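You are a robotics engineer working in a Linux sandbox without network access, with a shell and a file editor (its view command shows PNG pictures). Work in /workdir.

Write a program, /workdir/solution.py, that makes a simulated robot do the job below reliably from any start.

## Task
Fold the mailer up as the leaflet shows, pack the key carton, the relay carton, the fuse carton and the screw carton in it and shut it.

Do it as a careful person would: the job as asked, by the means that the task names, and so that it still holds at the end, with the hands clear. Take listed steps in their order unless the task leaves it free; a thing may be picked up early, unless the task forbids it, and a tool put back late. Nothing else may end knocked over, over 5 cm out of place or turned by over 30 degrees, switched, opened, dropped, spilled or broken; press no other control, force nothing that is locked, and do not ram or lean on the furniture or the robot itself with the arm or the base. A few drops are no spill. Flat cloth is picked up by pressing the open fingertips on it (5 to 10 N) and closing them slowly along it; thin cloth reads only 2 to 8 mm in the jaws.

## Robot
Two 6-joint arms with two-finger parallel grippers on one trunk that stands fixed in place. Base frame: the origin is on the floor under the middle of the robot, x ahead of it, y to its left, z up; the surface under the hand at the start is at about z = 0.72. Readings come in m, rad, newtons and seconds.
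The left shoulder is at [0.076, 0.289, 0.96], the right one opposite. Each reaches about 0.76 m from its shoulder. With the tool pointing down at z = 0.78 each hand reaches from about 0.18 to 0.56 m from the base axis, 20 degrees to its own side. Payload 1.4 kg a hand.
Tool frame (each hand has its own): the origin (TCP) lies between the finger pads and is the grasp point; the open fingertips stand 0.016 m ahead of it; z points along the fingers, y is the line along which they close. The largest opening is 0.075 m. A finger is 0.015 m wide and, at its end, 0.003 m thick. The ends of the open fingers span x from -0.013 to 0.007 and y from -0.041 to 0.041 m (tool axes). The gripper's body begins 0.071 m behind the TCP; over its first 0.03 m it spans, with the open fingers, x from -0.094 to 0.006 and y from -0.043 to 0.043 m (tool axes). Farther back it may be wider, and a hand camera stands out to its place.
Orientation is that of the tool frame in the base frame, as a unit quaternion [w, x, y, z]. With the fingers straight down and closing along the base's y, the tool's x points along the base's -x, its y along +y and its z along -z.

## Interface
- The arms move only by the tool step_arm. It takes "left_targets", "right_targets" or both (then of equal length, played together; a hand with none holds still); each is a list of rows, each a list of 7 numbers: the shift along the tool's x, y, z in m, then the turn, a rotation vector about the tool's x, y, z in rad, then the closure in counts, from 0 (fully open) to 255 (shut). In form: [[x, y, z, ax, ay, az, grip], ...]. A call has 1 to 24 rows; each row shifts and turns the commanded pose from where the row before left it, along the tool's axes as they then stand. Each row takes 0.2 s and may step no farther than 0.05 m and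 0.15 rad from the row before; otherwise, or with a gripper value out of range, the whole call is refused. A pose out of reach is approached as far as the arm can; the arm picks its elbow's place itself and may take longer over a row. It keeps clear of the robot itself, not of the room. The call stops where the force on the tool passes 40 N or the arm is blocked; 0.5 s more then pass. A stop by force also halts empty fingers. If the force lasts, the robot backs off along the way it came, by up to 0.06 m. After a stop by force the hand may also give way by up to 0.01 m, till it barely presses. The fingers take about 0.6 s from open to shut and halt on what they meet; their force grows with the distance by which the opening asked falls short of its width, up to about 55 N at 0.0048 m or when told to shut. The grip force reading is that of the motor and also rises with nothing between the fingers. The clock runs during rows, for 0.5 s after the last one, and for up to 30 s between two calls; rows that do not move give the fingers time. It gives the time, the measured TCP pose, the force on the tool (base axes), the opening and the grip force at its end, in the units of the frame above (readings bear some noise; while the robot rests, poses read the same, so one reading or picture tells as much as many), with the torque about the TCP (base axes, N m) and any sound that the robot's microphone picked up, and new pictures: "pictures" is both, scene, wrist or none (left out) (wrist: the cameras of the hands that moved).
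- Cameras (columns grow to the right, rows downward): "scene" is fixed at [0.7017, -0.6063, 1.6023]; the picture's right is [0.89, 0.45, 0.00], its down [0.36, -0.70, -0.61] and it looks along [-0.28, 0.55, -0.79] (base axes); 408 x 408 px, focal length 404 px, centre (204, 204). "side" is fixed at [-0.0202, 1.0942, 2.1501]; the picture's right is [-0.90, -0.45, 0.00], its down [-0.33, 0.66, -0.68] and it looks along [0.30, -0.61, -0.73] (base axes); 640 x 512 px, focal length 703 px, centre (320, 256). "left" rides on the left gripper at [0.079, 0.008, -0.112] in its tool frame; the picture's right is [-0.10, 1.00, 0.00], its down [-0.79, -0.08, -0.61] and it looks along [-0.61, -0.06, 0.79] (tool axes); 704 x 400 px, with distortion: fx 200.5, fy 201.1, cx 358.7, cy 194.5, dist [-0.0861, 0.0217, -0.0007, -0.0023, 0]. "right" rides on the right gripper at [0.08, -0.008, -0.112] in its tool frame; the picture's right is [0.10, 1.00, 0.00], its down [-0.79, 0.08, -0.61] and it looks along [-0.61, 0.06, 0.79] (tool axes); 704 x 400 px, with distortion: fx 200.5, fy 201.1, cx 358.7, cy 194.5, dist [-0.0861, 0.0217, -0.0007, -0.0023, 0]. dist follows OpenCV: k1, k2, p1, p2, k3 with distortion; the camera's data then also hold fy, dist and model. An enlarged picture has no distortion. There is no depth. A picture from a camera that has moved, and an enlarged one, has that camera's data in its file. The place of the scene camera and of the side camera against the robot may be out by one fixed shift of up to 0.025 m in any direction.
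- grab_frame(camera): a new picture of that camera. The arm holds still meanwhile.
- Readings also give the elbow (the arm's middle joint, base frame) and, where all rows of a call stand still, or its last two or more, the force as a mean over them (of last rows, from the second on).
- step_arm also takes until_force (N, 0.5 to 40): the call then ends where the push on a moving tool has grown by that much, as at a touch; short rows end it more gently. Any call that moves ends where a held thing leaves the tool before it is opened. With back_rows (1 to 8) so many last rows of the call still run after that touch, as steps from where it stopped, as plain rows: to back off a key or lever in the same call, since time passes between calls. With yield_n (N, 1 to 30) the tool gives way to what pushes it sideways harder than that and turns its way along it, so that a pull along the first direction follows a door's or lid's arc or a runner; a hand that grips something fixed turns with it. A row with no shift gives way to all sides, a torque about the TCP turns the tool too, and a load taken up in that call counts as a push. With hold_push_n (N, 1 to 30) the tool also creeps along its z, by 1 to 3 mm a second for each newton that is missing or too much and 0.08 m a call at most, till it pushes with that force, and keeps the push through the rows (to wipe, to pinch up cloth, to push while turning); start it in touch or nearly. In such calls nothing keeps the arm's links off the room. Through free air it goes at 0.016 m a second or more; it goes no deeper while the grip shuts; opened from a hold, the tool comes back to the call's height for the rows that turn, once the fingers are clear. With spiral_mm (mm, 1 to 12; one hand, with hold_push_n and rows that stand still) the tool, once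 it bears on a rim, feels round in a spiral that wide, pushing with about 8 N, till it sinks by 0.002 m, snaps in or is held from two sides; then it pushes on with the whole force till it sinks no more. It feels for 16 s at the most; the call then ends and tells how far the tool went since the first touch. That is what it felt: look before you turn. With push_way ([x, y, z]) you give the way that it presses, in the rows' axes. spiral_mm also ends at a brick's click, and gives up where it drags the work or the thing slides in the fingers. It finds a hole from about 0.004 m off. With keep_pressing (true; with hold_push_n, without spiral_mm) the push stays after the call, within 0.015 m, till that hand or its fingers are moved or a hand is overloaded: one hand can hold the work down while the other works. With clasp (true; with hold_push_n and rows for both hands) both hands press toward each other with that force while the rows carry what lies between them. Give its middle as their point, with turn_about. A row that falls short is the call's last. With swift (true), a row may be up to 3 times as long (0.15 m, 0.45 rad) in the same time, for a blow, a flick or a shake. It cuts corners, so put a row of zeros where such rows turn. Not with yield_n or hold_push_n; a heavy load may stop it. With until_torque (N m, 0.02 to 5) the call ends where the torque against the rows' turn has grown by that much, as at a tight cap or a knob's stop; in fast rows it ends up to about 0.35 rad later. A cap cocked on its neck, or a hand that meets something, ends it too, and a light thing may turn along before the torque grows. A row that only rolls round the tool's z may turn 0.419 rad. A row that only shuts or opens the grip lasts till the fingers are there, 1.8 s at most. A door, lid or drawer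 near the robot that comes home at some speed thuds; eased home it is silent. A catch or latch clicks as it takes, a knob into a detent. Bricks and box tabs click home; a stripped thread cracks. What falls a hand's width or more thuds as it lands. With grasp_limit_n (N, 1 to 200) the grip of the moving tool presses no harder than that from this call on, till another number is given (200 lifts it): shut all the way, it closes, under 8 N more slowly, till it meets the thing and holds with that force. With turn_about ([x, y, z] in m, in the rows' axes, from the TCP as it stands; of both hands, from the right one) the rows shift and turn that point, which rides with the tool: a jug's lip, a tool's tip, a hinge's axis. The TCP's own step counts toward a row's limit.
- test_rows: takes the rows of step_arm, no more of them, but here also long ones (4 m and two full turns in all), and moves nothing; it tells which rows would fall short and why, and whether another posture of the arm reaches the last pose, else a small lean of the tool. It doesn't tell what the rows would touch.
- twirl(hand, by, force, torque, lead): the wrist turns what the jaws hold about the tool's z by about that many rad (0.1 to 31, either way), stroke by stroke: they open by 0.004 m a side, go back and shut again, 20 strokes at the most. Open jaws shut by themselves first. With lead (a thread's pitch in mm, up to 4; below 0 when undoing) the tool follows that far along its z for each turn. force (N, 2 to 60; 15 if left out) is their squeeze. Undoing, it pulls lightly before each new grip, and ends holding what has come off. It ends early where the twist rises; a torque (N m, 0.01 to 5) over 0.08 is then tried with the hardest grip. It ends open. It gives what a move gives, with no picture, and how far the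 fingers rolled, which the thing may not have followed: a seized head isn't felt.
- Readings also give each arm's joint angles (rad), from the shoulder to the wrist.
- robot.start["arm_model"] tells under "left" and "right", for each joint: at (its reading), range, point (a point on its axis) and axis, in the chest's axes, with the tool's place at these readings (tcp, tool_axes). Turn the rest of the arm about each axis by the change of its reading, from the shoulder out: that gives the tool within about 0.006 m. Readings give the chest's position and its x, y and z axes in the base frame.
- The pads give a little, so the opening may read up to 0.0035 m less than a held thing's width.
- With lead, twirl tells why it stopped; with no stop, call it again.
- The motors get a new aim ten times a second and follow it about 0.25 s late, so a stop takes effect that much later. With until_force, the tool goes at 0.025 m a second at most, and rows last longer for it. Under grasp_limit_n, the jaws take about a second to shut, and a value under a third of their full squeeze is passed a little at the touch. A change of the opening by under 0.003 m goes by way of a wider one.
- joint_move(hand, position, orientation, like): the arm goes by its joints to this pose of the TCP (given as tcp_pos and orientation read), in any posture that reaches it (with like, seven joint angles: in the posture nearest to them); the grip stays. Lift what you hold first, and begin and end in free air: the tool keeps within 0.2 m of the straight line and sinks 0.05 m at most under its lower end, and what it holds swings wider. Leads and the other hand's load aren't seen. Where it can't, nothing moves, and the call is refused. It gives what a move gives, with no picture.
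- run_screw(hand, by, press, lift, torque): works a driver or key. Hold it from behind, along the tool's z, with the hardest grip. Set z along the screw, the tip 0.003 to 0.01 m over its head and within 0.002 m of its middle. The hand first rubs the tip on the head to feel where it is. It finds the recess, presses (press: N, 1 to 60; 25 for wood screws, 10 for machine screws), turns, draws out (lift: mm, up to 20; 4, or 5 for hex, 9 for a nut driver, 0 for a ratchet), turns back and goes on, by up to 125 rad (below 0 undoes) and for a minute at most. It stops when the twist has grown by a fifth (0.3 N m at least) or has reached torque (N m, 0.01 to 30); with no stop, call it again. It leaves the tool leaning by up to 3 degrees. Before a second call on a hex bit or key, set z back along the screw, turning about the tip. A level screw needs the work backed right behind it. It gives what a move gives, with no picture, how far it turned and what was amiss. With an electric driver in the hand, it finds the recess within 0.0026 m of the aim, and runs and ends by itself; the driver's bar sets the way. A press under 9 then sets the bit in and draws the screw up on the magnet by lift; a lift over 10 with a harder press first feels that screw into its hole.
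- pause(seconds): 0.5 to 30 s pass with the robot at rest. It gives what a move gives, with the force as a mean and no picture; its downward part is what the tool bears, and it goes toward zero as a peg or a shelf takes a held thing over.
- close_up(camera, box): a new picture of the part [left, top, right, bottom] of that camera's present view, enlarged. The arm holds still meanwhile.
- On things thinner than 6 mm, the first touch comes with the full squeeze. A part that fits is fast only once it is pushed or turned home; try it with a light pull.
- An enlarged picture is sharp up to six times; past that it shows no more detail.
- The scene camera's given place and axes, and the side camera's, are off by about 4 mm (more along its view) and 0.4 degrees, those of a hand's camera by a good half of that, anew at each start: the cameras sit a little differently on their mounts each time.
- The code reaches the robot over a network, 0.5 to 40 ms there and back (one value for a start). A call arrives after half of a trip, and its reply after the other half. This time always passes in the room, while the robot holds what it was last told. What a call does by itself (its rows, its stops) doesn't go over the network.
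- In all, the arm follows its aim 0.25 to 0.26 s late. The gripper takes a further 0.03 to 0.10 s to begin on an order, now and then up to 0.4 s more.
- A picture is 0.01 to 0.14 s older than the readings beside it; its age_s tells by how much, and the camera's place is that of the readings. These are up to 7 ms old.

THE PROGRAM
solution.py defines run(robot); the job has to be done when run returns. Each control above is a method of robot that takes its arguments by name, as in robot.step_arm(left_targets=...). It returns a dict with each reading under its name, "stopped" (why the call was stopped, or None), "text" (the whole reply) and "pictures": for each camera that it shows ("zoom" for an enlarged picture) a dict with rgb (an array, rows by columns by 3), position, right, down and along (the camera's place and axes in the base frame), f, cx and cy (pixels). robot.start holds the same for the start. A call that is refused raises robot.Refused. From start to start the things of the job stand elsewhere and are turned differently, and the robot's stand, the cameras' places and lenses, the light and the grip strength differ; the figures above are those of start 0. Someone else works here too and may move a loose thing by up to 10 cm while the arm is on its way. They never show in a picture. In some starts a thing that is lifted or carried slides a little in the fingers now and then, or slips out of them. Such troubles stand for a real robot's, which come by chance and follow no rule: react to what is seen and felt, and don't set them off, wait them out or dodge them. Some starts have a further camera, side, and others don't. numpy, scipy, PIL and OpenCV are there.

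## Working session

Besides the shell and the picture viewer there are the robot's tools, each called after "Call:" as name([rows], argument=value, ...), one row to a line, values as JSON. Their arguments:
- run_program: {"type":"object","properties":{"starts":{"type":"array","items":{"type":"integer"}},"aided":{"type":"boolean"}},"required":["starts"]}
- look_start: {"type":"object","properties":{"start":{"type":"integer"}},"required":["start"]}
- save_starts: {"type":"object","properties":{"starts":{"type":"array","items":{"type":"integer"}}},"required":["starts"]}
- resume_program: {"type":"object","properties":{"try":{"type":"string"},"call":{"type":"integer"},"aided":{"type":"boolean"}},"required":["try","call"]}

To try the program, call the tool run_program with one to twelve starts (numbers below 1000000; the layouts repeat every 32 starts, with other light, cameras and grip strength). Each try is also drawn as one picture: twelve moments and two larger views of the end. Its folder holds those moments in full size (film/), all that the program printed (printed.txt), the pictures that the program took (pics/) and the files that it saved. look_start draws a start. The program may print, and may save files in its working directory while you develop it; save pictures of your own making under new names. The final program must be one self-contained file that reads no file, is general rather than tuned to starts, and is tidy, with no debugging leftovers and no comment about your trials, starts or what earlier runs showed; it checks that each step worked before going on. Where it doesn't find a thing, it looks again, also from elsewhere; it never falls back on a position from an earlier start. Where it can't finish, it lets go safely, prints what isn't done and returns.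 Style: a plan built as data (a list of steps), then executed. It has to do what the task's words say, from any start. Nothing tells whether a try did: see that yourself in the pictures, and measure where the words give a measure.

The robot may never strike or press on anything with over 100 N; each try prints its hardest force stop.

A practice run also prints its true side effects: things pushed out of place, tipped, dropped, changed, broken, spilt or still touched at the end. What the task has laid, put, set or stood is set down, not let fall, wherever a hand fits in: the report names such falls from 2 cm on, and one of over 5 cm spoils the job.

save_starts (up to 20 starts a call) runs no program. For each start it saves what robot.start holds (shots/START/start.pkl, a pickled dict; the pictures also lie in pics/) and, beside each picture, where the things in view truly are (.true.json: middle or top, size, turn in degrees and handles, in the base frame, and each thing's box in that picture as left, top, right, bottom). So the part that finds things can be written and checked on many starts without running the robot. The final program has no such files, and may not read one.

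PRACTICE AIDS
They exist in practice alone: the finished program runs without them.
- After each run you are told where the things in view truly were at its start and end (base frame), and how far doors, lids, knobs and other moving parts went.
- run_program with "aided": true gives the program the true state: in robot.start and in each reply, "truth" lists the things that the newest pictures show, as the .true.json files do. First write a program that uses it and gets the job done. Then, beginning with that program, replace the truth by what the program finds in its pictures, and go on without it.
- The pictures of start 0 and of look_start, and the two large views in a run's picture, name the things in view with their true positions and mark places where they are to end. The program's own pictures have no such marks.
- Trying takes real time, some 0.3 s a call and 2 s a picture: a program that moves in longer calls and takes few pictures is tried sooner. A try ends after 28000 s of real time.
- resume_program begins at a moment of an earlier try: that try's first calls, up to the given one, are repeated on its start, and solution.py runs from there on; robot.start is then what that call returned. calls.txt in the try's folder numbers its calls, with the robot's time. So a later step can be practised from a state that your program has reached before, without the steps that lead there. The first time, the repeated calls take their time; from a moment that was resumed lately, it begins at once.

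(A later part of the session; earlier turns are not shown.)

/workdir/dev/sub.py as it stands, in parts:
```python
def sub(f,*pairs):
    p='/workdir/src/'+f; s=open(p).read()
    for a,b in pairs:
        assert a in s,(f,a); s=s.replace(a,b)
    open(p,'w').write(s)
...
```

View /workdir/v/a.png

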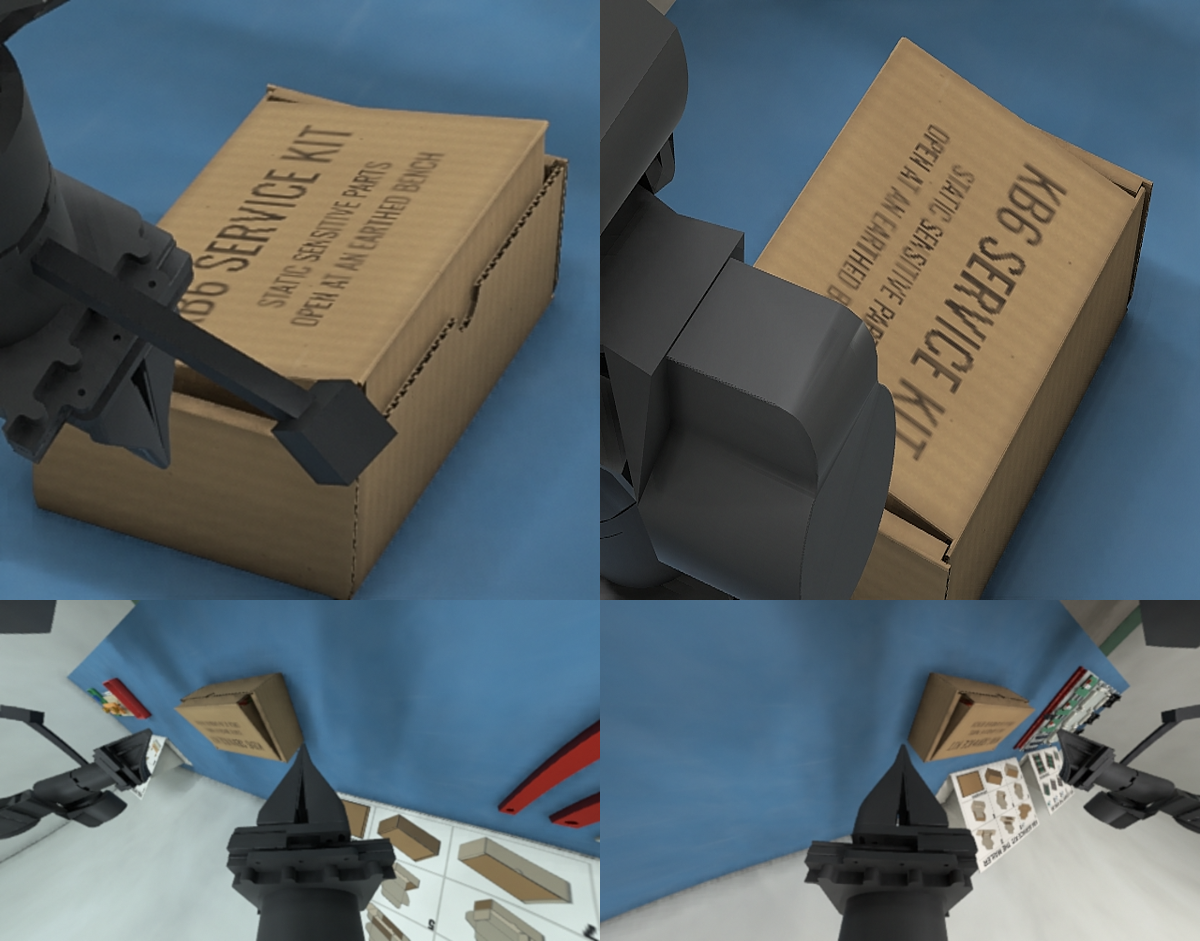

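```bash
cd /workdir; cat src/p8b_cartons.py; cat src/p8a_prepare.py; cat src/p5b_bench.py
```

```text
# ---------------------------------------------------------------- steps: the cartons

GRASP_HEIGHT = 4
BERTHS = {'key': (0, 34, 20), 'relay': (-54, -14, 10), 'fuse': (1, -14, 10), 'screw': (54, -14, 10)}
UPRIGHT = [frame((0, 0, GRASP_HEIGHT), leaning(0, 0, fin)) @ frame(-TIP) for fin in (0, 180)]
LEANING = [frame((0, 0, GRASP_HEIGHT + tilt / 10), leaning(tilt, fin + back, fin)) @ frame(-TIP)
           for tilt in (12, 24, 34) for fin in (0, 180, 90, 270) for back in (0, 180)]


def raised(T, z):
    """The tool's pose T drawn back along the fingers till it is z higher."""
    return T @ frame((0, 0, z / T[2, 2]))


def tool_to(T, **more):
    return to(apply(T, TIP), T[:3, :3], tip=TIP, **more)


def grasp_width(name, grasp):
    return np.abs(grasp[:2, 1]) @ CARTONS[name][:2]


def side_of(T):
    return LEFT if T[1, 3] > 0 else RIGHT


def can_grasp(job, side, name, T, grasp):
    return grasp_width(name, grasp) < 55 and all(reachable(job.arm(side), raised(T @ grasp, z)) for z in (0, 80))


def grasps_for(job, side, name, T, grasps):
    """The grasps by which this hand can take a carton at T, the handiest first."""
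    return sorted((G for G in grasps if can_grasp(job, side, name, T, G)), key=lambda G: 10 * G[2, 2] - job.arm(side).reach(T @ G))


def see_carton(job, side, name, T, span=130):
    score, seen = sight_carton(job.look(hand_of(side))[0], name, T[:3, 3], span, T[2, 3])
    return aligned(seen, T) if score + .2 * (distance(aligned(seen, T), T) < 40) > LIKELY else None


def aligned(T, like):
    return T if abs(wrap(yaw_of(T) - yaw_of(like))) < 90 else T @ flat_frame(0, 0, 180, 0)


def pick(job, side, name, grasp):
    """Hover, look again, and take the carton if it still lies there. Tells whether it did."""
    hand, arm, T, width = hand_of(side), job.arm(side), job.cartons[name], grasp_width(name, grasp)
    job.move(np.eye(4), {hand: [tool_to(raised(T @ grasp, 80), opening=OPEN), tool_to(raised(T @ grasp, 60))]}, wait=2)
    seen = see_carton(job, side, name, T)
    job.cartons[name] = locate(job, name) if seen is None else seen
    if seen is None or distance(job.cartons[name], T) > 45:
        return False
    goal = job.cartons[name] @ grasp
    job.move(np.eye(4), {hand: [tool_to(raised(goal, 30), speed=15, opening=min(width + 30, OPEN)), tool_to(goal, speed=7)]}, wait=2)
    if arm.pose()[2, 3] < goal[2, 3] + 6:
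        job.move(np.eye(4), {hand: to(opening=0)}, wait=2, grasp_limit_n=20)
        if abs(arm.gap - width + 1.5) < 4:
            return True
    raise Trouble(f'the {name} carton was missed')


def transfer(job, side, name, grasp, goal, height, aside=(0, 0, 0)):
    """Carry the held carton to `goal` at this height, coming in from `aside`; set it down and let go."""
    hand, arm, width, over = hand_of(side), job.arm(side), grasp_width(name, grasp), raised(goal @ grasp, height)
    job.move(np.eye(4), {hand: [tool_to(raised(arm.aim, height), speed=15), tool_to(frame(aside) @ over), tool_to(over)]}, speed=25, wait=2, carrying=True)
    if arm.gap < width - 6:
        raise Trouble(f'the {name} carton slipped out')
    expected = arm.pose() @ inv(grasp)
    seen = see_carton(job, side, name, expected, 30)
    if seen is not None:
        shift = inv(expected) @ seen
        goal = goal @ frame((-shift[0, 3] * abs(grasp[1, 1]), -shift[1, 3] * abs(grasp[0, 1]), 0))
    job.cartons[name] = goal
    job.move(np.eye(4), {hand: [tool_to(raised(goal @ grasp, 15), speed=12), tool_to(goal @ grasp, speed=4)]}, wait=2, carrying=True)
    job.move(np.eye(4), {hand: to(opening=width + 11)}, wait=2, grasp_limit_n=200)
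    job.move(np.eye(4), {hand: tool_to(raised(arm.aim, max(height, 70)), speed=15)}, wait=2)


def parking_places(job, name):
    """Free places beside the working area from which the carton is easy to take, nearest first."""
    bench, size = job.bench, CARTONS[name][:2]
    others = bench.stamp([rectangle(T, *CARTONS[n][:2]) for n, T in job.cartons.items() if n != name], 30)
    blocked = cv2.dilate(bench.taken.astype(np.uint8), np.ones((11, 13))) | others | working_area(job) | (bench.points[..., 0] < bench.edge + 20)
    spots = bench.points[::4, ::4][blocked[::4, ::4] == 0]
    spots = spots[(spots[:, 0] > 215) & (np.linalg.norm(np.abs(spots) - SHOULDER, axis=1) < 480)]
    for p in spots[np.argsort(np.linalg.norm(spots - job.cartons[name][:2, 3], axis=1))]:
        for T in (flat_frame(*p, yaw) for yaw in (0, 90, 45, 135)):
            if not (bench.stamp([rectangle(T, *size)]) & blocked).any() and grasps_for(job, side_of(T), name, T, UPRIGHT):
                yield from (T, T @ flat_frame(0, 0, 180, 0))


def park(job, name):
    """Move a carton to where it is out of the way and easy to take."""
    for _ in range(4):
        T = job.cartons[name]
        grasps = [(side, G) for side in (side_of(T), -side_of(T)) for G in grasps_for(job, side, name, T, UPRIGHT + LEANING)[:3]]
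        side, grasp, goal = next(((side, G, goal) for goal in parking_places(job, name) for side, G in grasps
                                  if can_grasp(job, side, name, goal, G)), (None,) * 3)
        if grasp is None:
            raise Trouble(f'the {name} carton cannot be moved aside')
        if pick(job, side, name, grasp):
            transfer(job, side, name, grasp, goal, 32)
            seen = see_carton(job, side, name, goal)
            job.cartons[name] = locate(job, name) if seen is None else seen
            return
    raise Trouble(f'the {name} carton keeps moving')


def clear(job, name):
    """Move a carton aside if it lies where the blank or the hands will go."""
    for _ in range(3):
        if not (job.bench.stamp([rectangle(job.cartons[name], *CARTONS[name][:2])]) & cv2.erode(working_area(job).astype(np.uint8), np.ones((5, 5)))).any():
            return
        park(job, name)
    raise Trouble(f'the {name} carton is still in the way')


def packed(job, name):
    corners = rectangle(inv(job.place) @ job.cartons[name], *CARTONS[name][:2])
    return (np.abs(corners[:, :2]) < (90, 62)).all()


def pack(job, name):
    """Take a carton from the bench and lay it in its berth."""
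    x, y, tilt = BERTHS[name]
    for _ in range(4):
        if packed(job, name):
            return
        side = side_of(job.cartons[name])
        grasps = grasps_for(job, side, name, job.cartons[name], UPRIGHT)
        if not grasps:
            park(job, name)
        elif pick(job, side, name, grasps[0]):
            fins = 180 if x + 10 * side > 0 else 0
            berth = job.place @ frame((x, y, CARD + tilt / 5), stance(0, tilt, fins) @ grasps[0][:3, :3].T)
            transfer(job, side, name, grasps[0], berth, 85, job.place[:3, 0] * (230 * side - x))
            seen = see_carton(job, side, name, job.place @ frame((x, y, CARD)))
            job.go(side, [to((210, -30, 110)), REST])
            job.cartons[name] = berth if seen is None else seen
    raise Trouble(f'the {name} carton is not in the mailer')


# ---------------------------------------------------------------- steps: getting ready

STATION = (395, -70)
PACKING = (385, 0)
CALIBRATION = (((150, -20, 130), (0, 0, 180)), ((160, 50, 100), (25, 110, 195)),
               ((140, -30, 70), (10, 135, 135)), ((150, 10, 70), (30, 180, 100)))
LOOKOUTS = (((330, 360, 160), (0, 0, 135)), ((430, 400, 180), (0, 0, 180)), ((300, 470, 170), (10, 90, 160)), ((400, 290, 170), (0, 0, 170)))


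def look_from(job, place, p, lean):
    point = to(p, leaning(*lean), opening=OPEN, tip=TIP)
    job.go(RIGHT, point, point, place, wait=2)
    return job.look(*HANDS)


def blank_sights(views, place):
    fits = [(view, *fit_flat(view, find_blank([view], place)[0])) for view in views if view.arm]
    return [(view, T, info) for view, T, info, found in fits
            if found > 100 and abs((view.pose @ T)[2, 3] - BENCH) < 40 and (view.pose @ T)[2, 2] > cos(7)]


def calibrated(job, sights):
    if len({view.arm for view, _, _ in sights}) == 2:
        job.place, error = calibrate(job.arms, sights, job.place)
        for arm in job.arms.values():
            arm.aim = arm.pose()
        return error < 2


def survey(job):
    """Find the blank, calibrate both arms on it, then map the bench and the cartons."""
    views = job.look('scene', *HANDS)
    job.place = find_blank(views)[0]
    sights, views = blank_sights(views, job.place), views[1:]
    calibrated(job, sights)
    for place, (p, lean) in [(job.near(), pose) for pose in CALIBRATION] + [(ROOM, pose) for pose in LOOKOUTS[:2]]:
        views += look_from(job, place, p, lean)
        sights += blank_sights(views[-2:], job.place)
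    if len(sights) < 8 or not calibrated(job, sights):
        raise Trouble('the blank was not seen well enough')
    for view in views:
        view.pose = view.arm.chain(view.q + view.arm.error(view.q))[0] @ view.arm.mount
    for name in CARTONS:
        job.cartons[name] = locate(job, name, views)
    job.bench = Bench(views, footprint(job.place) + [rectangle(T, *CARTONS[name][:2]) for name, T in job.cartons.items()])


def locate(job, name, views=()):
    """Find a carton anywhere in these views, or else from further lookouts."""
    sights = [(LIKELY, None)]
    for lookout in (*LOOKOUTS, None):
        sights += [sight_carton(view, name, view.pose[:3, 3] + 100 * view.pose[:3, 2], 300) for view in views]
        score, T = max(sights, key=lambda sight: sight[0])
        if score > SURE or lookout is None:
            break
        views = look_from(job, ROOM, *lookout)
    if T is None:
        raise Trouble(f'the {name} carton is not seen')
    return T


def between(A, B, t):
    return flat_frame(*(A[:2, 3] + t * (B[:2, 3] - A[:2, 3])), yaw_of(A) + t * wrap(yaw_of(B) - yaw_of(A)))


def distance(A, B):
    """How far the mailer's rim moves from one place to the other."""
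    return np.linalg.norm(A[:2, 3] - B[:2, 3]) + 200 * abs(np.radians(wrap(yaw_of(A) - yaw_of(B))))


def plan_route(job):
    """Choose where the blank is to lie, and a way there on which it meets nothing that has to stay."""
    def conflict(place):
        return (job.bench.stamp(footprint(place), 15) & job.bench.taken).sum()

    def route(shift):
        n = int(distance(job.place, goal) / 7) + 2
        return [frame((*(shift * sin(180 * t)), 0)) @ between(job.place, goal, t) for t in np.linspace(0, 1, n)]
    edge = job.bench.edge
    x = STATION[0] if edge < 257 else np.clip(STATION[0], edge + 66, edge + 88)
    goal = min((flat_frame(x, y, -90) for y in range(STATION[1], -171, -10)), key=lambda T: conflict(T) - T[1, 3] / 20)
    shifts = sorted(np.mgrid[-60:91:30, -90:31:30].reshape(2, -1).T, key=lambda shift: max(map(conflict, route(shift)[::5])) + np.hypot(*shift) / 20)
    job.route = route(next((shift for shift in shifts if can_slide(job, route(shift))), shifts[0]))


def working_area(job):
    """The part of the bench that the blank and the hands sweep."""
    areas = [outline for place in job.route[::3] + job.route[-1:] for outline in footprint(place)]
    for place in job.route[-1], flat_frame(*STATION, -90):
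        areas += [rectangle(place @ frame((0, 45, 0)), 520, 370), rectangle(place @ frame((0, -10, 0)), 650, 60)]
    return job.bench.stamp(areas + [rectangle(flat_frame(*PACKING, -90) @ frame((0, 60, 0)), 440, 80)], 30)


NOOKS = {1: (162, -68, -45), 2: (162, 68, 45), 3: (116, 128.5, 15), 4: (97, 241, 35)}
CAGES = [((a, side), (b, -side)) for side in (RIGHT, LEFT) for a, b in ((1, 2), (2, 1), (1, 4), (4, 1), (1, 3), (3, 1), (3, 3))]


def nook_point(place, nook, out=0):
    (x, y, way), side = NOOKS[nook[0]], nook[1]
    return apply(place, (side * (x + out * cos(way)), y + out * sin(way), 0))


def poking(side, p):
    """A comfortable orientation for a fingertip at p on the bench."""
    way = p[:2] - SHOULDER * (1, -side)
    return leaning(np.clip((np.hypot(*way) - 410) / 5, 0, 30), np.degrees(np.arctan2(way[1], way[0])), side * np.interp(p[0], (220, 330), (100, 60)))


def reachable(arm, T, room=.12):
    corners = apply(T, [(86, 0, -117), (-94, 43, -70), (-94, -43, -70), (6, 43, -70), (6, -43, -70)])
    return corners[0, 0] > 197 and corners[:, 0].min() > 172 and arm.reach(T) > room


def cage_reach(job, cage, route):
    """For how many places of the route the two hands can keep their fingertips in these nooks."""
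    for i in range(0, len(route) + 2, 3):
        right, left = (nook_point(route[min(i, len(route) - 1)], nook, 15 * (i == 0)) for nook in cage)
        if left[1] - right[1] < 130 or not all(
                p[0] > job.bench.edge + 10 and reachable(job.arm(side), frame(p, poking(side, p)) @ frame(-TIP))
                for side, p in ((RIGHT, right), (LEFT, left))):
            return max(i - 2, 0)
    return len(route)


def best_cage(job, route):
    return max(((cage_reach(job, cage, route), cage) for cage in CAGES), key=lambda choice: choice[0])


def can_slide(job, route):
    count = best_cage(job, route)[0]
    return count == len(route) or count > 5 and can_slide(job, route[count - 1:])


def slide_along(job, cage, route):
    def paths(points):
        return {hand_of(side): points(side, nook, mate) for side, nook, mate in zip((RIGHT, LEFT), cage, cage[::-1])}

    def at(side, nook, place, out=0, z=0, **more):
        p = nook_point(place, nook, out)
        return to(p - z * poking(side, p)[:, 2], poking(side, p), opening=0, tip=TIP, **more)

    def sliding(side, nook, mate):
        return [at(side, nook, B, push=1.5 * unit(nook_point(B, mate) - nook_point(B, nook)) + (0, 0, -2)
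                   + unit(nook_point(B, nook) - nook_point(A, nook))) for A, B in zip(route[:1] + route, route + route[-1:])]
    job.move(np.eye(4), paths(lambda side, nook, _: at(side, nook, route[0], 15, 100)), wait=2)
    job.see()
    if distance(job.place, route[0]) > 25:
        return
    route[0] = job.place
    job.move(np.eye(4), paths(lambda side, nook, _: [
        at(side, nook, route[0], 15, 14, speed=22), at(side, nook, route[0], 15, push=(0, 0, -2), speed=4),
        at(side, nook, route[0], 15, push=(0, 0, -2)), at(side, nook, route[0], 3, push=(0, 0, -2), speed=4)]))
    job.move(np.eye(4), paths(sliding), wait=2)
    job.move(np.eye(4), paths(lambda side, nook, _: [at(side, nook, route[-1], 4), at(side, nook, route[-1], 8, 12, speed=6),
                                                     at(side, nook, route[-1], 8, 110)]), wait=2)
    job.place = route[-1]
    job.see()


def slide(job):
    """Cage the flat blank between two fingertips, set in opposite nooks of its outline, and slide it."""
    for _ in range(8):
        if distance(job.place, job.route[-1]) < 24:
            return job.rest()
        ahead = job.route[min(int(np.argmin([distance(job.place, T) for T in job.route])) + 6, len(job.route) - 1):]
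        route = [between(job.place, ahead[0], t) for t in np.linspace(0, 1, int(distance(job.place, ahead[0]) / 7) + 2)] + ahead[1:]
        count, cage = best_cage(job, route)
        if count < 2:
            break
        slide_along(job, cage, route[:count])
    raise Trouble('the blank is not at the working place')


# ---------------------------------------------------------------- seeing the cartons and the bench

CARTONS = {'key': (138, 24, 16), 'relay': (50, 36, 21), 'fuse': (42, 30, 16), 'screw': (46, 34, 16)}
BENCH_TINT = (.21, .34, .45)
LABEL_SHARE = .87
LIKELY, SURE = .55, .64


def rectangle(T, length, width):
    return apply(T, np.array([(1, 1, 0), (-1, 1, 0), (-1, -1, 0), (1, -1, 0)]) * (length / 2, width / 2, 0))


def balanced(view, points):
    """The view's colours at these points, scaled so that the bench has its usual tint."""
    pixels = view.image[::4, ::4].reshape(-1, 3)
    bench = pixels[warmth(pixels) < -.1]
    scale = np.median(bench, 0) / BENCH_TINT if len(bench) > 300 else 2.5 * np.median(pixels)
    return (view.colours(points) / scale).astype(np.float32)


def likeness(rgb, name):
    """From 0 to 1: how much the colours look like those of a carton, of its label or of the bench."""
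    r, g, b = np.moveaxis(rgb / (rgb.sum(-1, keepdims=True) + .05), -1, 0)
    excess = {'key': (b - g - 1.3 * abs(g - r)) / .03, 'relay': (g - np.maximum(r, b)) / .06,
              'fuse': (r - g - 1.3 * np.maximum(g - b, 0)) / .05, 'screw': (g - b - 1.7 * abs(r - g)) / .03,
              'label': np.minimum((rgb.min(-1) - .17) / .08, (rgb.min(-1) / (rgb.max(-1) + .01) - .68) / .12),
              'bench': 1 + (.05 - np.hypot(r - BENCH_TINT[0], b - BENCH_TINT[2] + .02)) / .06}[name]
    return np.clip(excess - .15, 0, 1).astype(np.float32)


def correlate(image, weights):
    return cv2.matchTemplate(image, weights.astype(np.float32), cv2.TM_CCORR)


def match_carton(view, name, centre, span, cell, yaws, base=BENCH):
    """The best match of a carton's white label and coloured rim within `span` of `centre`: its score and pose."""
    length, width, height = CARTONS[name]
    half, span = int((np.hypot(length, width) / 2 + 20) / cell), int(span / cell)
    grid = np.moveaxis(np.mgrid[-span - half:span + half + 1, -span - half:span + half + 1], 0, -1) * cell + centre[:2]
    rgb = balanced(view, np.dstack([grid, np.full(grid.shape[:2], base + height)]))
    white, colour = cv2.morphologyEx(likeness(rgb, 'label'), cv2.MORPH_CLOSE, np.ones((int(7 / cell) | 1,) * 2)), likeness(rgb, name)
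    offsets, best = np.moveaxis(np.mgrid[-half:half + 1, -half:half + 1], 0, -1) * cell, []
    for yaw in yaws:
        out = (np.abs(offsets @ turn((0, 0, 1), yaw)[:2, :2]) - np.array([length, width]) / 2 * LABEL_SHARE).max(-1)
        label, rim, around = (mask / mask.sum() for mask in (np.clip(.5 - out / cell, 0, 1), (out > 0) & (out < 8), (out > 8) & (out < 20)))
        score = correlate(white, label - rim) * np.clip(.2 + correlate(colour, rim) / (.08 if name == 'key' else .2), 0, 1)
        score -= correlate(white + .5 * colour, around) if base == BENCH else 0
        i, j = np.unravel_index(score.argmax(), score.shape)
        best.append((score[i, j], *(centre[:2] + (np.array([i, j]) - span) * cell), yaw))
    score, x, y, yaw = max(best)
    return score, flat_frame(x, y, yaw, base)


def sight_carton(view, name, centre, span, base=BENCH):
    T = match_carton(view, name, centre, span, 3, range(0, 180, 6 if name == 'key' else 15), base)[1]
    return match_carton(view, name, T[:3, 3], 6, .6, yaw_of(T) + np.arange(-12, 12.1, 1.5), base)


class Bench:
    """A map of the bench top: where it is bare, and its near edge."""
    CELL, ORIGIN, SHAPE = 5, np.array([60, -700]), (180, 280)

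    def __init__(self, views, loose):
        """`loose` are the outlines of the things that will be moved away."""
        self.points = np.moveaxis(np.indices(self.SHAPE), 0, -1) * self.CELL + self.ORIGIN
        blue = np.array([likeness(balanced(v, np.dstack([self.points, np.full(self.SHAPE, BENCH)])), 'bench') > .5 for v in views])
        bare = cv2.morphologyEx(blue.any(0).astype(np.uint8), cv2.MORPH_OPEN, np.ones((3, 3))) > 0
        rows = np.where(bare[:, 70:170].any(0), bare[:, 70:170].argmax(0), 0)
        self.edge = self.ORIGIN[0] + self.CELL * (np.percentile(rows, 35) - .5)
        taken = ~bare & ~self.stamp(loose, 20) & (self.points[..., 0] > self.edge + 25)
        self.taken = cv2.morphologyEx(taken.astype(np.uint8), cv2.MORPH_OPEN, np.ones((2, 2))) > 0

    def stamp(self, outlines, margin=0):
        mask = np.zeros(self.SHAPE, np.uint8)
        for outline in outlines:
            cv2.fillPoly(mask, [np.round((outline[:, :2] - self.ORIGIN)[:, ::-1] * 16 / self.CELL).astype(np.int32)], 1, shift=4)
        return cv2.dilate(mask, cv2.getStructuringElement(cv2.MORPH_ELLIPSE, (2 * (margin // self.CELL) + 1,) * 2)) > 0


def footprint(place):
    return [apply(place, np.c_[outline, np.zeros(len(outline))]) for _, _, _, outline in PANELS.values()]
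```

```bash
cd /workdir; cat src/p1_geom.py src/p2_arm.py; cat src/p5a_track.py
```

```text
import itertools
import re
from collections import Counter, namedtuple

import cv2
import numpy as np
from scipy.optimize import least_squares
from scipy.spatial.distance import cdist
from scipy.spatial.transform import Rotation

# ---------------------------------------------------------------- geometry

HANDS = ('left', 'right')
BENCH = 720.0


def sin(a):
    return np.sin(np.radians(a))


def cos(a):
    return np.cos(np.radians(a))


def unit(v):
    v = np.asarray(v, float)
    return v / (np.linalg.norm(v, axis=-1, keepdims=True) + 1e-12)


def turn(axis, degrees):
    return Rotation.from_rotvec(unit(axis) * np.radians(degrees)).as_matrix()


def frame(p=(0, 0, 0), R=np.eye(3)):
    T = np.eye(4)
    T[:3, :3], T[:3, 3] = R, p
    return T


def flat_frame(x, y, yaw, z=BENCH):
    return frame((x, y, z), turn((0, 0, 1), yaw))


def yaw_of(T):
    return np.degrees(np.arctan2(T[1, 0], T[0, 0]))


def wrap(a, period=360):
    return (a + period / 2) % period - period / 2


def inv(T):
    return frame(-T[:3, :3].T @ T[:3, 3], T[:3, :3].T)


def apply(T, P):
    return np.asarray(P, float) @ T[:3, :3].T + T[:3, 3]


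def twist(v):
    return frame(v[:3], Rotation.from_rotvec(v[3:6]).as_matrix())


def untwist(T):
    return np.r_[T[:3, 3], Rotation.from_matrix(T[:3, :3]).as_rotvec()]


def blend(A, B, t):
    return A @ twist(untwist(inv(A) @ B) * t)


def tool(z, fin):
    """Orientation with the fingers along z and their fins (the tool's -x) toward `fin`."""
    z = unit(z)
    x = unit(z * (z @ fin) - np.asarray(fin, float))
    return np.column_stack([x, np.cross(z, x), z])


def leaning(tilt, toward, fin):
    """Fingers `tilt` degrees off straight down, tips toward heading `toward`, fins toward heading `fin`."""
    return turn((sin(toward), -cos(toward), 0), tilt) @ tool((0, 0, -1), (cos(fin), sin(fin), 0))


def stance(outward, forward=0, fin=90):
    """In the mailer's frame: the hand leans so far toward +x and toward -y, its fins toward heading `fin`."""
    return turn((0, 1, 0), outward) @ turn((1, 0, 0), forward) @ leaning(0, 0, fin)


def lookup(table, key):
    table = np.array(table, float)
    return [np.interp(key, table[:, 0], column) for column in table.T[1:]]
# ---------------------------------------------------------------- arms

JOINTS = [0, 1, 3, 4, 5, 6]
STIFFNESS = np.array([80, 80, 80, 10, 10, 10]) * 1e3      # N mm / rad
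FLEX = np.array([.5, .5, 4, 4, 4, 4]) * 1e-6              # rad / N mm, beyond the encoders
DRAG = np.array([4, 13, 8, 6, 8, 6]) * 1e-3               # rad by which friction holds a joint back
SHOULDER_TORQUE = 9600                                    # N mm; with more, the arm counts as blocked
MOST_BIAS = np.array([.03, .03, .03, .12, .1, .05])
LINK_MASS = np.array([1.3, 1, .45, .4, .65])
SHOULDER = np.array([60, 300])                            # the left arm's upright axis
OPEN = 75.0
TIP = np.array([1., 0, 16])


def read_pose(reply, hand):
    w, x, y, z = reply[hand + '_orientation']
    return frame(np.array(reply[hand + '_tcp_pos']) * 1e3, Rotation.from_quat([x, y, z, w]).as_matrix())


class Arm:
    """One arm: its kinematics, what calibration adds to them, and the command that it holds."""

    def __init__(self, start, hand):
        model, chest = start['arm_model'][hand], np.array(start['chest position'])
        self.hand, self.side = hand, 1 if hand == 'right' else -1
        self.at, self.range = np.array(model['at'])[JOINTS], np.array(model['range'])[JOINTS]
        self.points, self.axes = (np.array(model['point'])[JOINTS] + chest) * 1e3, unit(np.array(model['axis'])[JOINTS])
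        self.home = frame((np.array(model['tcp']) + chest) * 1e3, Rotation.from_matrix(np.array(model['tool_axes']).T).as_matrix())
        self.skew = [np.cross(np.eye(3), a) for a in self.axes]
        self.nominal_mount = frame((79.5, -7.75 * self.side, -111.3),
                                   Rotation.from_euler('xyz', (-37.74, 0, 90 - 5.585 * self.side), degrees=True).as_matrix())
        self.mount, self.offset, self.gain = self.nominal_mount, np.zeros(6), np.zeros(6)
        self.drag, self.bias, self.way = DRAG, np.zeros(6), np.zeros(6)
        self.opening, self.tip, self.adrift = OPEN, TIP, False
        self.read(start)
        self.restart(start)

    def read(self, reply):
        self.q = np.array(reply[self.hand + '_joint angles'])[JOINTS]
        self.gap = reply[self.hand + '_finger_gap'] * 1e3
        self.force, self.torque = np.array(reply[self.hand + '_force']), np.array(reply[self.hand + '_torque']) * 1e3

    def restart(self, reply):
        """Take up the command from where the arm stands."""
        self.sent, self.aim, self.goal = read_pose(reply, self.hand), self.pose(), self.q.copy()
        self.push, self.bias = np.zeros(3), np.zeros(6)

    def chain(self, q):
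        R, p, axes, points = np.eye(3), np.zeros(3), [], []
        for d, axis, point, K in zip(q - self.at, self.axes, self.points, self.skew):
            axes.append(R @ axis)
            points.append(R @ point + p)
            R = R @ (np.eye(3) + np.sin(d) * K + (1 - np.cos(d)) * K @ K)
            p = points[-1] - R @ point
        return frame(p, R) @ self.home, np.array(axes), np.array(points)

    def jacobian(self, q):
        T, axes, points = self.chain(q)
        return T, np.vstack([np.cross(axes, T[:3, 3] - points).T, axes.T])

    def gravity(self, q):
        T, A, P = self.chain(q)
        centres = np.array([(P[1] + P[2]) / 2, (P[2] + P[3]) / 2, P[4], P[5], apply(T, (-40, 0, -80))])
        levers = np.array([np.zeros(3)] + [LINK_MASS[j - 1:] @ (centres[j - 1:] - P[j]) for j in range(1, 6)])
        return 9.81 * (A[:, 1] * levers[:, 0] - A[:, 0] * levers[:, 1])

    def error(self, q):
        """By how much the joints truly stand beyond the readings q."""
        return self.offset + self.gain * (q - self.at) + FLEX * self.gravity(q)

    def pose(self):
        """Where the tool truly is."""
        load = self.jacobian(self.q)[1].T @ np.r_[self.force, self.torque] * (np.linalg.norm(self.force) > 6)
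        return self.chain(self.q + self.error(self.q) + FLEX * load / 2)[0]

    def solve(self, T, q):
        """Readings at which the tool is truly at T, and the miss in mm."""
        q = q + self.error(q)
        for _ in range(40):
            A, J = self.jacobian(q)
            e = np.r_[T[:3, 3] - A[:3, 3], Rotation.from_matrix(T[:3, :3] @ A[:3, :3].T).as_rotvec() * 200]
            if np.abs(e).max() < .05:
                break
            J[3:] *= 200
            d = J.T @ np.linalg.solve(J @ J.T + 100 * np.eye(6), e)
            q = q + d * min(1, .5 / np.abs(d).max())
            q[2] = max(q[2], .3)
        return q - self.error(q - self.error(q)), np.abs(e).max()

    def room(self, q):
        """How far, in rad, the joints are from their stops and the elbow from straight."""
        return min((q - self.range[:, 0]).min(), (self.range[:, 1] - q).min(), q[2] - .4)

    def reach(self, T):
        q, miss = self.solve(T, self.at)
        return self.room(q) if miss < 1 else -1 - miss / 100

    def legs(self, A, B):
        """The way between two poses of the tip, split in two where the wrist has far to roll."""
        if np.trace(A[:3, :3].T @ B[:3, :3]) > 0:
            return [(A, B)]
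        q = self.solve(B @ frame(-self.tip), self.at)[0]
        middle = frame((A[:3, 3] + B[:3, 3]) / 2, self.chain((q + self.goal) / 2)[0][:3, :3])
        return [(A, middle), (middle, B)]

    def steer(self):
        """Lean the command against what keeps the tool off its aim."""
        lag = self.goal - self.solve(self.pose(), self.q)[0]
        self.bias = np.clip(self.bias + .7 * lag, -MOST_BIAS, MOST_BIAS)

    def command(self, T, push):
        """The pose to send so that the soft joints bring the tool to T with its tip pushing so."""
        q, _ = self.solve(T, self.goal)
        self.way, self.goal = np.clip(self.way + (q - self.goal) / .002, -1, 1), q
        A, J = self.jacobian(q)
        torque = J.T @ np.r_[push, np.cross(A[:3, :3] @ self.tip, push)]
        torque *= min(1, SHOULDER_TORQUE / (abs(torque[1]) + 1))
        return self.chain(q + self.way * self.drag + self.bias + torque * (1 / STIFFNESS + FLEX / 2))[0]



# ---------------------------------------------------------------- seeing the folded mailer

CORNER = np.array([250, 140])


def make_labels():
    labels = np.full((500, 460), -1, np.int8)
    for i, name in enumerate(NAMES):
        cv2.fillPoly(labels, [np.round((PANELS[name][3] + CORNER)[:, ::-1] * 16).astype(np.int32)], i, shift=4)
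    return labels


def carried_by(name, crease):
    return name is not None and (name == crease or carried_by(PANELS[name][0], crease))


LABELS = make_labels()
CARRIED = np.array([[carried_by(name, crease) for crease in NAMES] for name in NAMES])


def first_hits(frames, eye, P):
    """How far beyond each point the ray from the eye first meets a panel."""
    back = np.linalg.inv(frames)
    start, way = back[:, None, :3, :3] @ eye + back[:, None, :3, 3], (P - eye) @ back[:, :3, :3].transpose(0, 2, 1)
    t = (CARD / 2 - start[..., 2]) / (way[..., 2] + 1e-9)
    i, j = np.moveaxis(np.clip(start[..., :2] + t[..., None] * way[..., :2] + CORNER + .5, 0, (499, 459)).astype(int), -1, 0)
    met = (t > 0) & (LABELS[i, j] == np.arange(len(frames))[:, None])
    return np.where(met, t - 1, np.inf).min(0) * np.linalg.norm(P - eye, axis=1)


class Outline:
    """The edges of the chosen panels that a camera sees, with T the mailer's pose in the camera's frame."""

    def __init__(self, view, T, angles, chosen):
        self.view, frames, eye = view, np.array(list(panel_frames(angles).values())), inv(T)[:3, 3]
        edges = EDGES[chosen[EDGES[:, 0].astype(int)]]
        F = frames[edges[:, 0].astype(int)]
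        P = (F @ np.c_[edges[:, 1:3], np.full((len(F), 2), (CARD / 2, 1))][..., None])[:, :3, 0]
        along, up = (F[:, :3, :2] @ edges[:, 3:5, None])[..., 0], F[:, :3, 2]
        facing = np.sign(((eye - P) * up).sum(1, keepdims=True))
        P = P - up * facing * np.sign(((eye - P) * np.cross(along, up)).sum(1, keepdims=True)) * CARD / 2
        out = unit(np.cross(along * facing, eye - P))
        beyond = first_hits(frames, eye, P + 3 * out)
        seen = (beyond > np.where(edges[:, 5], 1e6, 12)) & view.holds(apply(T, P), 6)
        self.P, self.out, self.panel, self.on_card = P[seen], out[seen], edges[seen, 0].astype(int), beyond[seen] < 1e6
        self.u, self.n = view.outline(apply(T, self.P), (along * facing)[seen] @ T[:3, :3].T)

    def strength(self, s):
        """How much the picture looks like the edge at these offsets along the normals, and its inner colours."""
        inner, outer = (self.view.sample(self.u[:, None] + self.n[:, None] * (s + k)[:, None]) for k in (-1.2, 1.2))
        dark = (outer.max(-1) < 70) & (np.abs(warmth(outer)) < .04)
        against_bench = (warmth(inner) - warmth(outer)) / .25 * (warmth(inner) > .02) * (warmth(outer) < .06) * ~dark
        against_card = np.abs(np.log((inner[..., 0] + 5) / (outer[..., 0] + 5))) / .5 * (np.minimum(warmth(inner), warmth(outer)) > .06)
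        return np.where(self.on_card[:, None], against_card, against_bench), inner

    def evidence(self):
        """How well the edges suit the picture; edges that coincide in it count once."""
        strength, inner = self.strength(np.arange(-2, 2.1))
        score = np.minimum(strength.max(1) * (1 + self.on_card), 1) - np.where(self.on_card, .2, .35) - (warmth(inner[:, 0]) < -.08)
        crowd = np.exp(-cdist(self.u, self.u, 'sqeuclidean') / 18).sum(1)
        return (score / crowd).sum()

    def offsets(self, radius):
        """For each point, the offset in pixels at which the picture has its edge, and a weight."""
        s = np.arange(-radius, radius + .1, .5)
        strength = self.strength(s)[0]
        strength = cv2.blur(strength.astype(np.float32), (3, 1)) if len(strength) else strength
        k = (strength * np.exp(-.5 * (s / radius) ** 2)).argmax(1)
        best = strength[np.arange(len(k)), k]
        return s[k], np.clip(best * 2 - .5, 0, 1) * (np.abs(s[k]) < radius) * np.where(self.on_card, .3, 1)


class Track:
    """The mailer's place and crease angles, fitted to views whose cameras may each be a little off."""

    def __init__(self, views, place, angles):
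        self.views, self.place, self.angles = views, place, dict(angles)
        self.errors, self.share = np.zeros((len(views), 6)), 0

    def poses(self):
        return [twist(e) @ inv(v.pose) @ self.place for v, e in zip(self.views, self.errors)]

    def evidence(self, chosen, angles=()):
        return sum(Outline(v, T, self.angles | dict(angles), chosen).evidence() for v, T in zip(self.views, self.poses()))

    def scan(self, guesses, chosen):
        """Take the guess at some crease angles that suits the pictures best."""
        self.angles.update(max(guesses, key=lambda guess: self.evidence(chosen, guess) - sum(abs(a - self.angles[name]) for name, a in guess.items()) / 50))

    def search(self):
        """Look for the mailer's silhouette far and wide."""
        outlines = [Outline(v, T, self.angles, np.ones(len(NAMES), bool)) for v, T in zip(self.views, self.poses())]
        shifts, best = np.c_[np.mgrid[-120:121:8, -120:121:8].reshape(2, -1).T, np.zeros(31 * 31)], []
        for yaw in range(-36, 37, 4):
            score = 0
            for o, sign in itertools.product(outlines, (1, -1)):
                rgb = o.view.colours(apply(self.place, apply(flat_frame(0, 0, yaw, 0), (o.P - 7 * sign * o.out)[~o.on_card][::3]) + shifts[:, None]))
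                score = score + sign * (is_card(rgb) * 1. - (warmth(rgb) < -.08)).sum(1)
            best.append((score.max(), *shifts[score.argmax(), :2], yaw))
        self.place = self.place @ flat_frame(*max(best)[1:], 0)
        return self

    def refine(self, chosen, radii, loose=()):
        n, held = len(NAMES) + 2, np.array([self.angles[name] for name in NAMES[1:]])
        prior = np.r_[[30, 30, 10], [8 if name in loose else 1.5 for name in NAMES[1:]], np.tile([1.5] * 3 + [.007] * 3, len(self.views))] ** -2.
        for radius in radii:
            frames, now = panel_frames(self.angles), np.array([self.angles[name] for name in NAMES[1:]])
            H, g, counts = np.diag(prior), -prior * np.r_[0, 0, 0, now - held, self.errors.ravel()], np.zeros(2)
            for k, (view, T) in enumerate(zip(self.views, self.poses())):
                o = Outline(view, T, self.angles, chosen)
                (miss, weight), Q = o.offsets(radius), apply(T, o.P)
                slope = np.stack([((view.project(Q + e * .1) - o.u) * o.n).sum(1) * 10 for e in np.eye(3)], 1)
                local, J = slope @ T[:3, :3], np.zeros((len(Q), len(prior)))
                J[:, :3] = np.c_[local[:, :2], np.radians(np.cross(o.P, local)[:, 2])]
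                for j, name in enumerate(NAMES[1:], 1):
                    F, (_, point, way, _) = frames[name], PANELS[name]
                    J[:, j + 2] = np.radians(np.cross(o.P - apply(F, (*point, CARD / 2)), local) @ F[:3, :2] @ way) * CARRIED[o.panel, j]
                J[:, n + 6 * k:n + 6 * k + 6] = np.c_[slope, np.cross(Q, slope)]
                robust = weight / (1 + (miss / max(1, radius / 2.5)) ** 2) / max(4, radius)
                H, g = H + J.T @ (J * robust[:, None]), g + J.T @ (robust * miss)
                clear = ~o.on_card & (np.abs(warmth(view.sample(o.u - 2 * o.n))) > .04)
                counts += ((weight > .2) & (np.abs(miss) < 1.6) & clear).sum(), clear.sum()
            step = np.linalg.solve(H, g)
            self.place, self.errors = self.place @ flat_frame(*step[:3], z=0), self.errors + step[n:].reshape(-1, 6)
            self.angles.update(zip(NAMES[1:], now + step[3:n]))
            self.found, self.share = counts[0], counts[0] / max(counts[1], 1)

    def fit(self, loose):
        """`loose` are lists of guesses at the creases that may have moved, parents first."""
        def without(later):
            return ~CARRIED[:, [NAMES.index(name) for name in creases_in(later)]].any(1)
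        self.refine(without(loose), (16, 12, 8, 5, 3))
        for i, guesses in enumerate(loose):
            self.scan(guesses, without(loose[i + 1:]))
        self.refine(without([]), (8, 5, 3, 3), creases_in(loose))
        return self


def span(name, low, high):
    return [[{name: angle} for angle in np.arange(low, high + 1, 2.5)]]


def creases_in(loose):
    return list(dict.fromkeys(name for guesses in loose for name in guesses[0]))


def flap_creases(hand):
    return [f'{hand} {name}' for name in ('outer', 'top', 'inner')]


def flap_shapes(hand, most=130):
    """A side flap bends at the top crease before it does at the inner one."""
    shapes = [(outer, min(bend, 56), max(bend - 56, 2)) for outer in range(0, 92, 6) for bend in range(2, most, 10)]
    return [[dict(zip(flap_creases(hand), shape)) for shape in shapes + [(90, 90, 90)]]]
```

```bash
cd /workdir/dev; cat sub.py; python3 - <<'E'
from sub import *
sub('p5b_bench.py',("CARTONS = {'key': (138, 24, 16), 'relay': (50, 36, 21), 'fuse': (42, 30, 16), 'screw': (46, 34, 16)}","CARTONS = {'key': (138, 24, 16), 'relay': (50, 36, 21), 'fuse': (30, 42, 16), 'screw': (34, 46, 16)}      # length, width between the fingers, height"))
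E
grep -n "^CARTONS" ../src/p5b_bench.py; cat dry2.py
```

```text
def sub(f,*pairs):
    p='/workdir/src/'+f; s=open(p).read()
    for a,b in pairs:
        assert a in s,(f,a); s=s.replace(a,b)
    open(p,'w').write(s)
def cut(f,a,b,new):
    p='/workdir/src/'+f; s=open(p).read(); i=s.index(a); j=s.index(b,i+1) if b else len(s); open(p,'w').write(s[:i]+new+s[j:])
5:CARTONS = {'key': (138, 24, 16), 'relay': (50, 36, 21), 'fuse': (30, 42, 16), 'screw': (34, 46, 16)}      # length, width between the fingers, height
"""Plays the plan with ideal arms; reports reach per step."""
import sys; sys.path.insert(0,'/workdir/dev')
import lib
from lib import *
import multiprocessing as mp
cv2.setNumThreads(1)
def callers():
    f=sys._getframe(); o={}
    while f: o.setdefault(f.f_code.co_name,f); f=f.f_back
    return o
class R_:
    class Refused(Exception): pass
class Dry(Job):
    def __init__(s,n):
        r=R_(); r.start=load(n); Job.__init__(s,r); th=truth(n); m=th['mailer']; s.place=flat_frame(*np.array(m['centre'][:2])*1e3,m['yaw']); s.worst=[]; s.t=0; s.log=[]; s.trace=[]
        s.cartons={k:flat_frame(*np.array(th[k+' carton']['centre'][:2])*1e3,th[k+' carton']['yaw']) for k in CARTONS}
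        s.bench=Bench([View(p) for p in r.start['pictures'].values()],footprint(s.place)+[rectangle(T,CARTONS[k][0]+30,CARTONS[k][1]+30) for k,T in s.cartons.items()])
        for a in s.arms.values():
            a.command=(lambda T,push,a=a,f=a.command: s.cmd(a,f,T,push))
    def cmd(s,a,f,T,push):
        c=f(T,push); cam=apply(c,(86,0,-117)); plat=(cam[0]-190)/200 if 735<cam[2]<880 else 1; miss=a.solve(T,a.goal)[1]
        room=a.room(a.goal) if miss<1 else -1
        s.trace.append((a.hand,T,a.opening,s.place,dict(s.angles)))
        if min(room,plat)<.1:
            fs=[v for k,v in callers().items() if 'p8' in v.f_code.co_filename or k=='one']; s.worst.append((round(min(room,plat),2),a.hand[0]+'P'*int(plat<room),f'{fs[0].f_code.co_name}:{fs[0].f_lineno}'))
        return c
    def call(s,c,**k):
        s.t+=.6+.2*len(k.get('left_targets',k.get('right_targets',[]))); C=callers(); s.clicks+=1
        for h,a in s.arms.items():
            a.q=a.goal.copy(); a.force=np.zeros(3)
            if h+'_targets' in k:
                a.gap=a.opening
                if a.opening==0:
                    for n,g in(('take_front',2),('pinch_up',60),('seat_side',9),('pinch_wing',7),('pick',0),('transfer',0)):
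                        if n in C: a.gap=g or C[n].f_locals['width']-1.5; break
        return dict(stopped=None,text='')
    def see(s,loose=()): s.t+=2
    def see_closely(s,side): return s.place
    def expect(s,n,lo,hi): s.angles[n]=30 if lo==20 else 90
lib.see_carton=lambda job,side,name,T,span=0:T
def one(n):
    j=Dry(n); o=f'{n} edge{j.bench.edge:.0f}'; t0=time.time()
    for a,side in((j.arms['left'],-1),(j.arms['right'],1)): j.go(side,to(LOOKOUTS[1][0],leaning(*LOOKOUTS[1][1]),tip=TIP),place=ROOM)
    for k,st in enumerate(PLAN[1:last],1):
        j.worst=[]; was={k:v for k,v in j.cartons.items()}
        try: st.action(j,*st.arguments)
        except Trouble as e: o+=f' [{st.title}: {e}]'; break
        if st.action is plan_route: o+=f' st{ints(j.route[-1][:2,3])}'
        if st.action is clear and was[st.arguments[0]] is not j.cartons[st.arguments[0]]: o+=f' {st.arguments[0][0]}{ints(j.cartons[st.arguments[0]][:2,3])}'
        if j.worst: o+=f' {k}:'+','.join(map(str,min(j.worst)))
    return o+f' t={j.t:.0f} cpu{time.time()-t0:.0f}'
if __name__=='__main__':
    last=int(sys.argv[1]); print('\n'.join(mp.Pool(2).map(one,eval(sys.argv[2]))))
```

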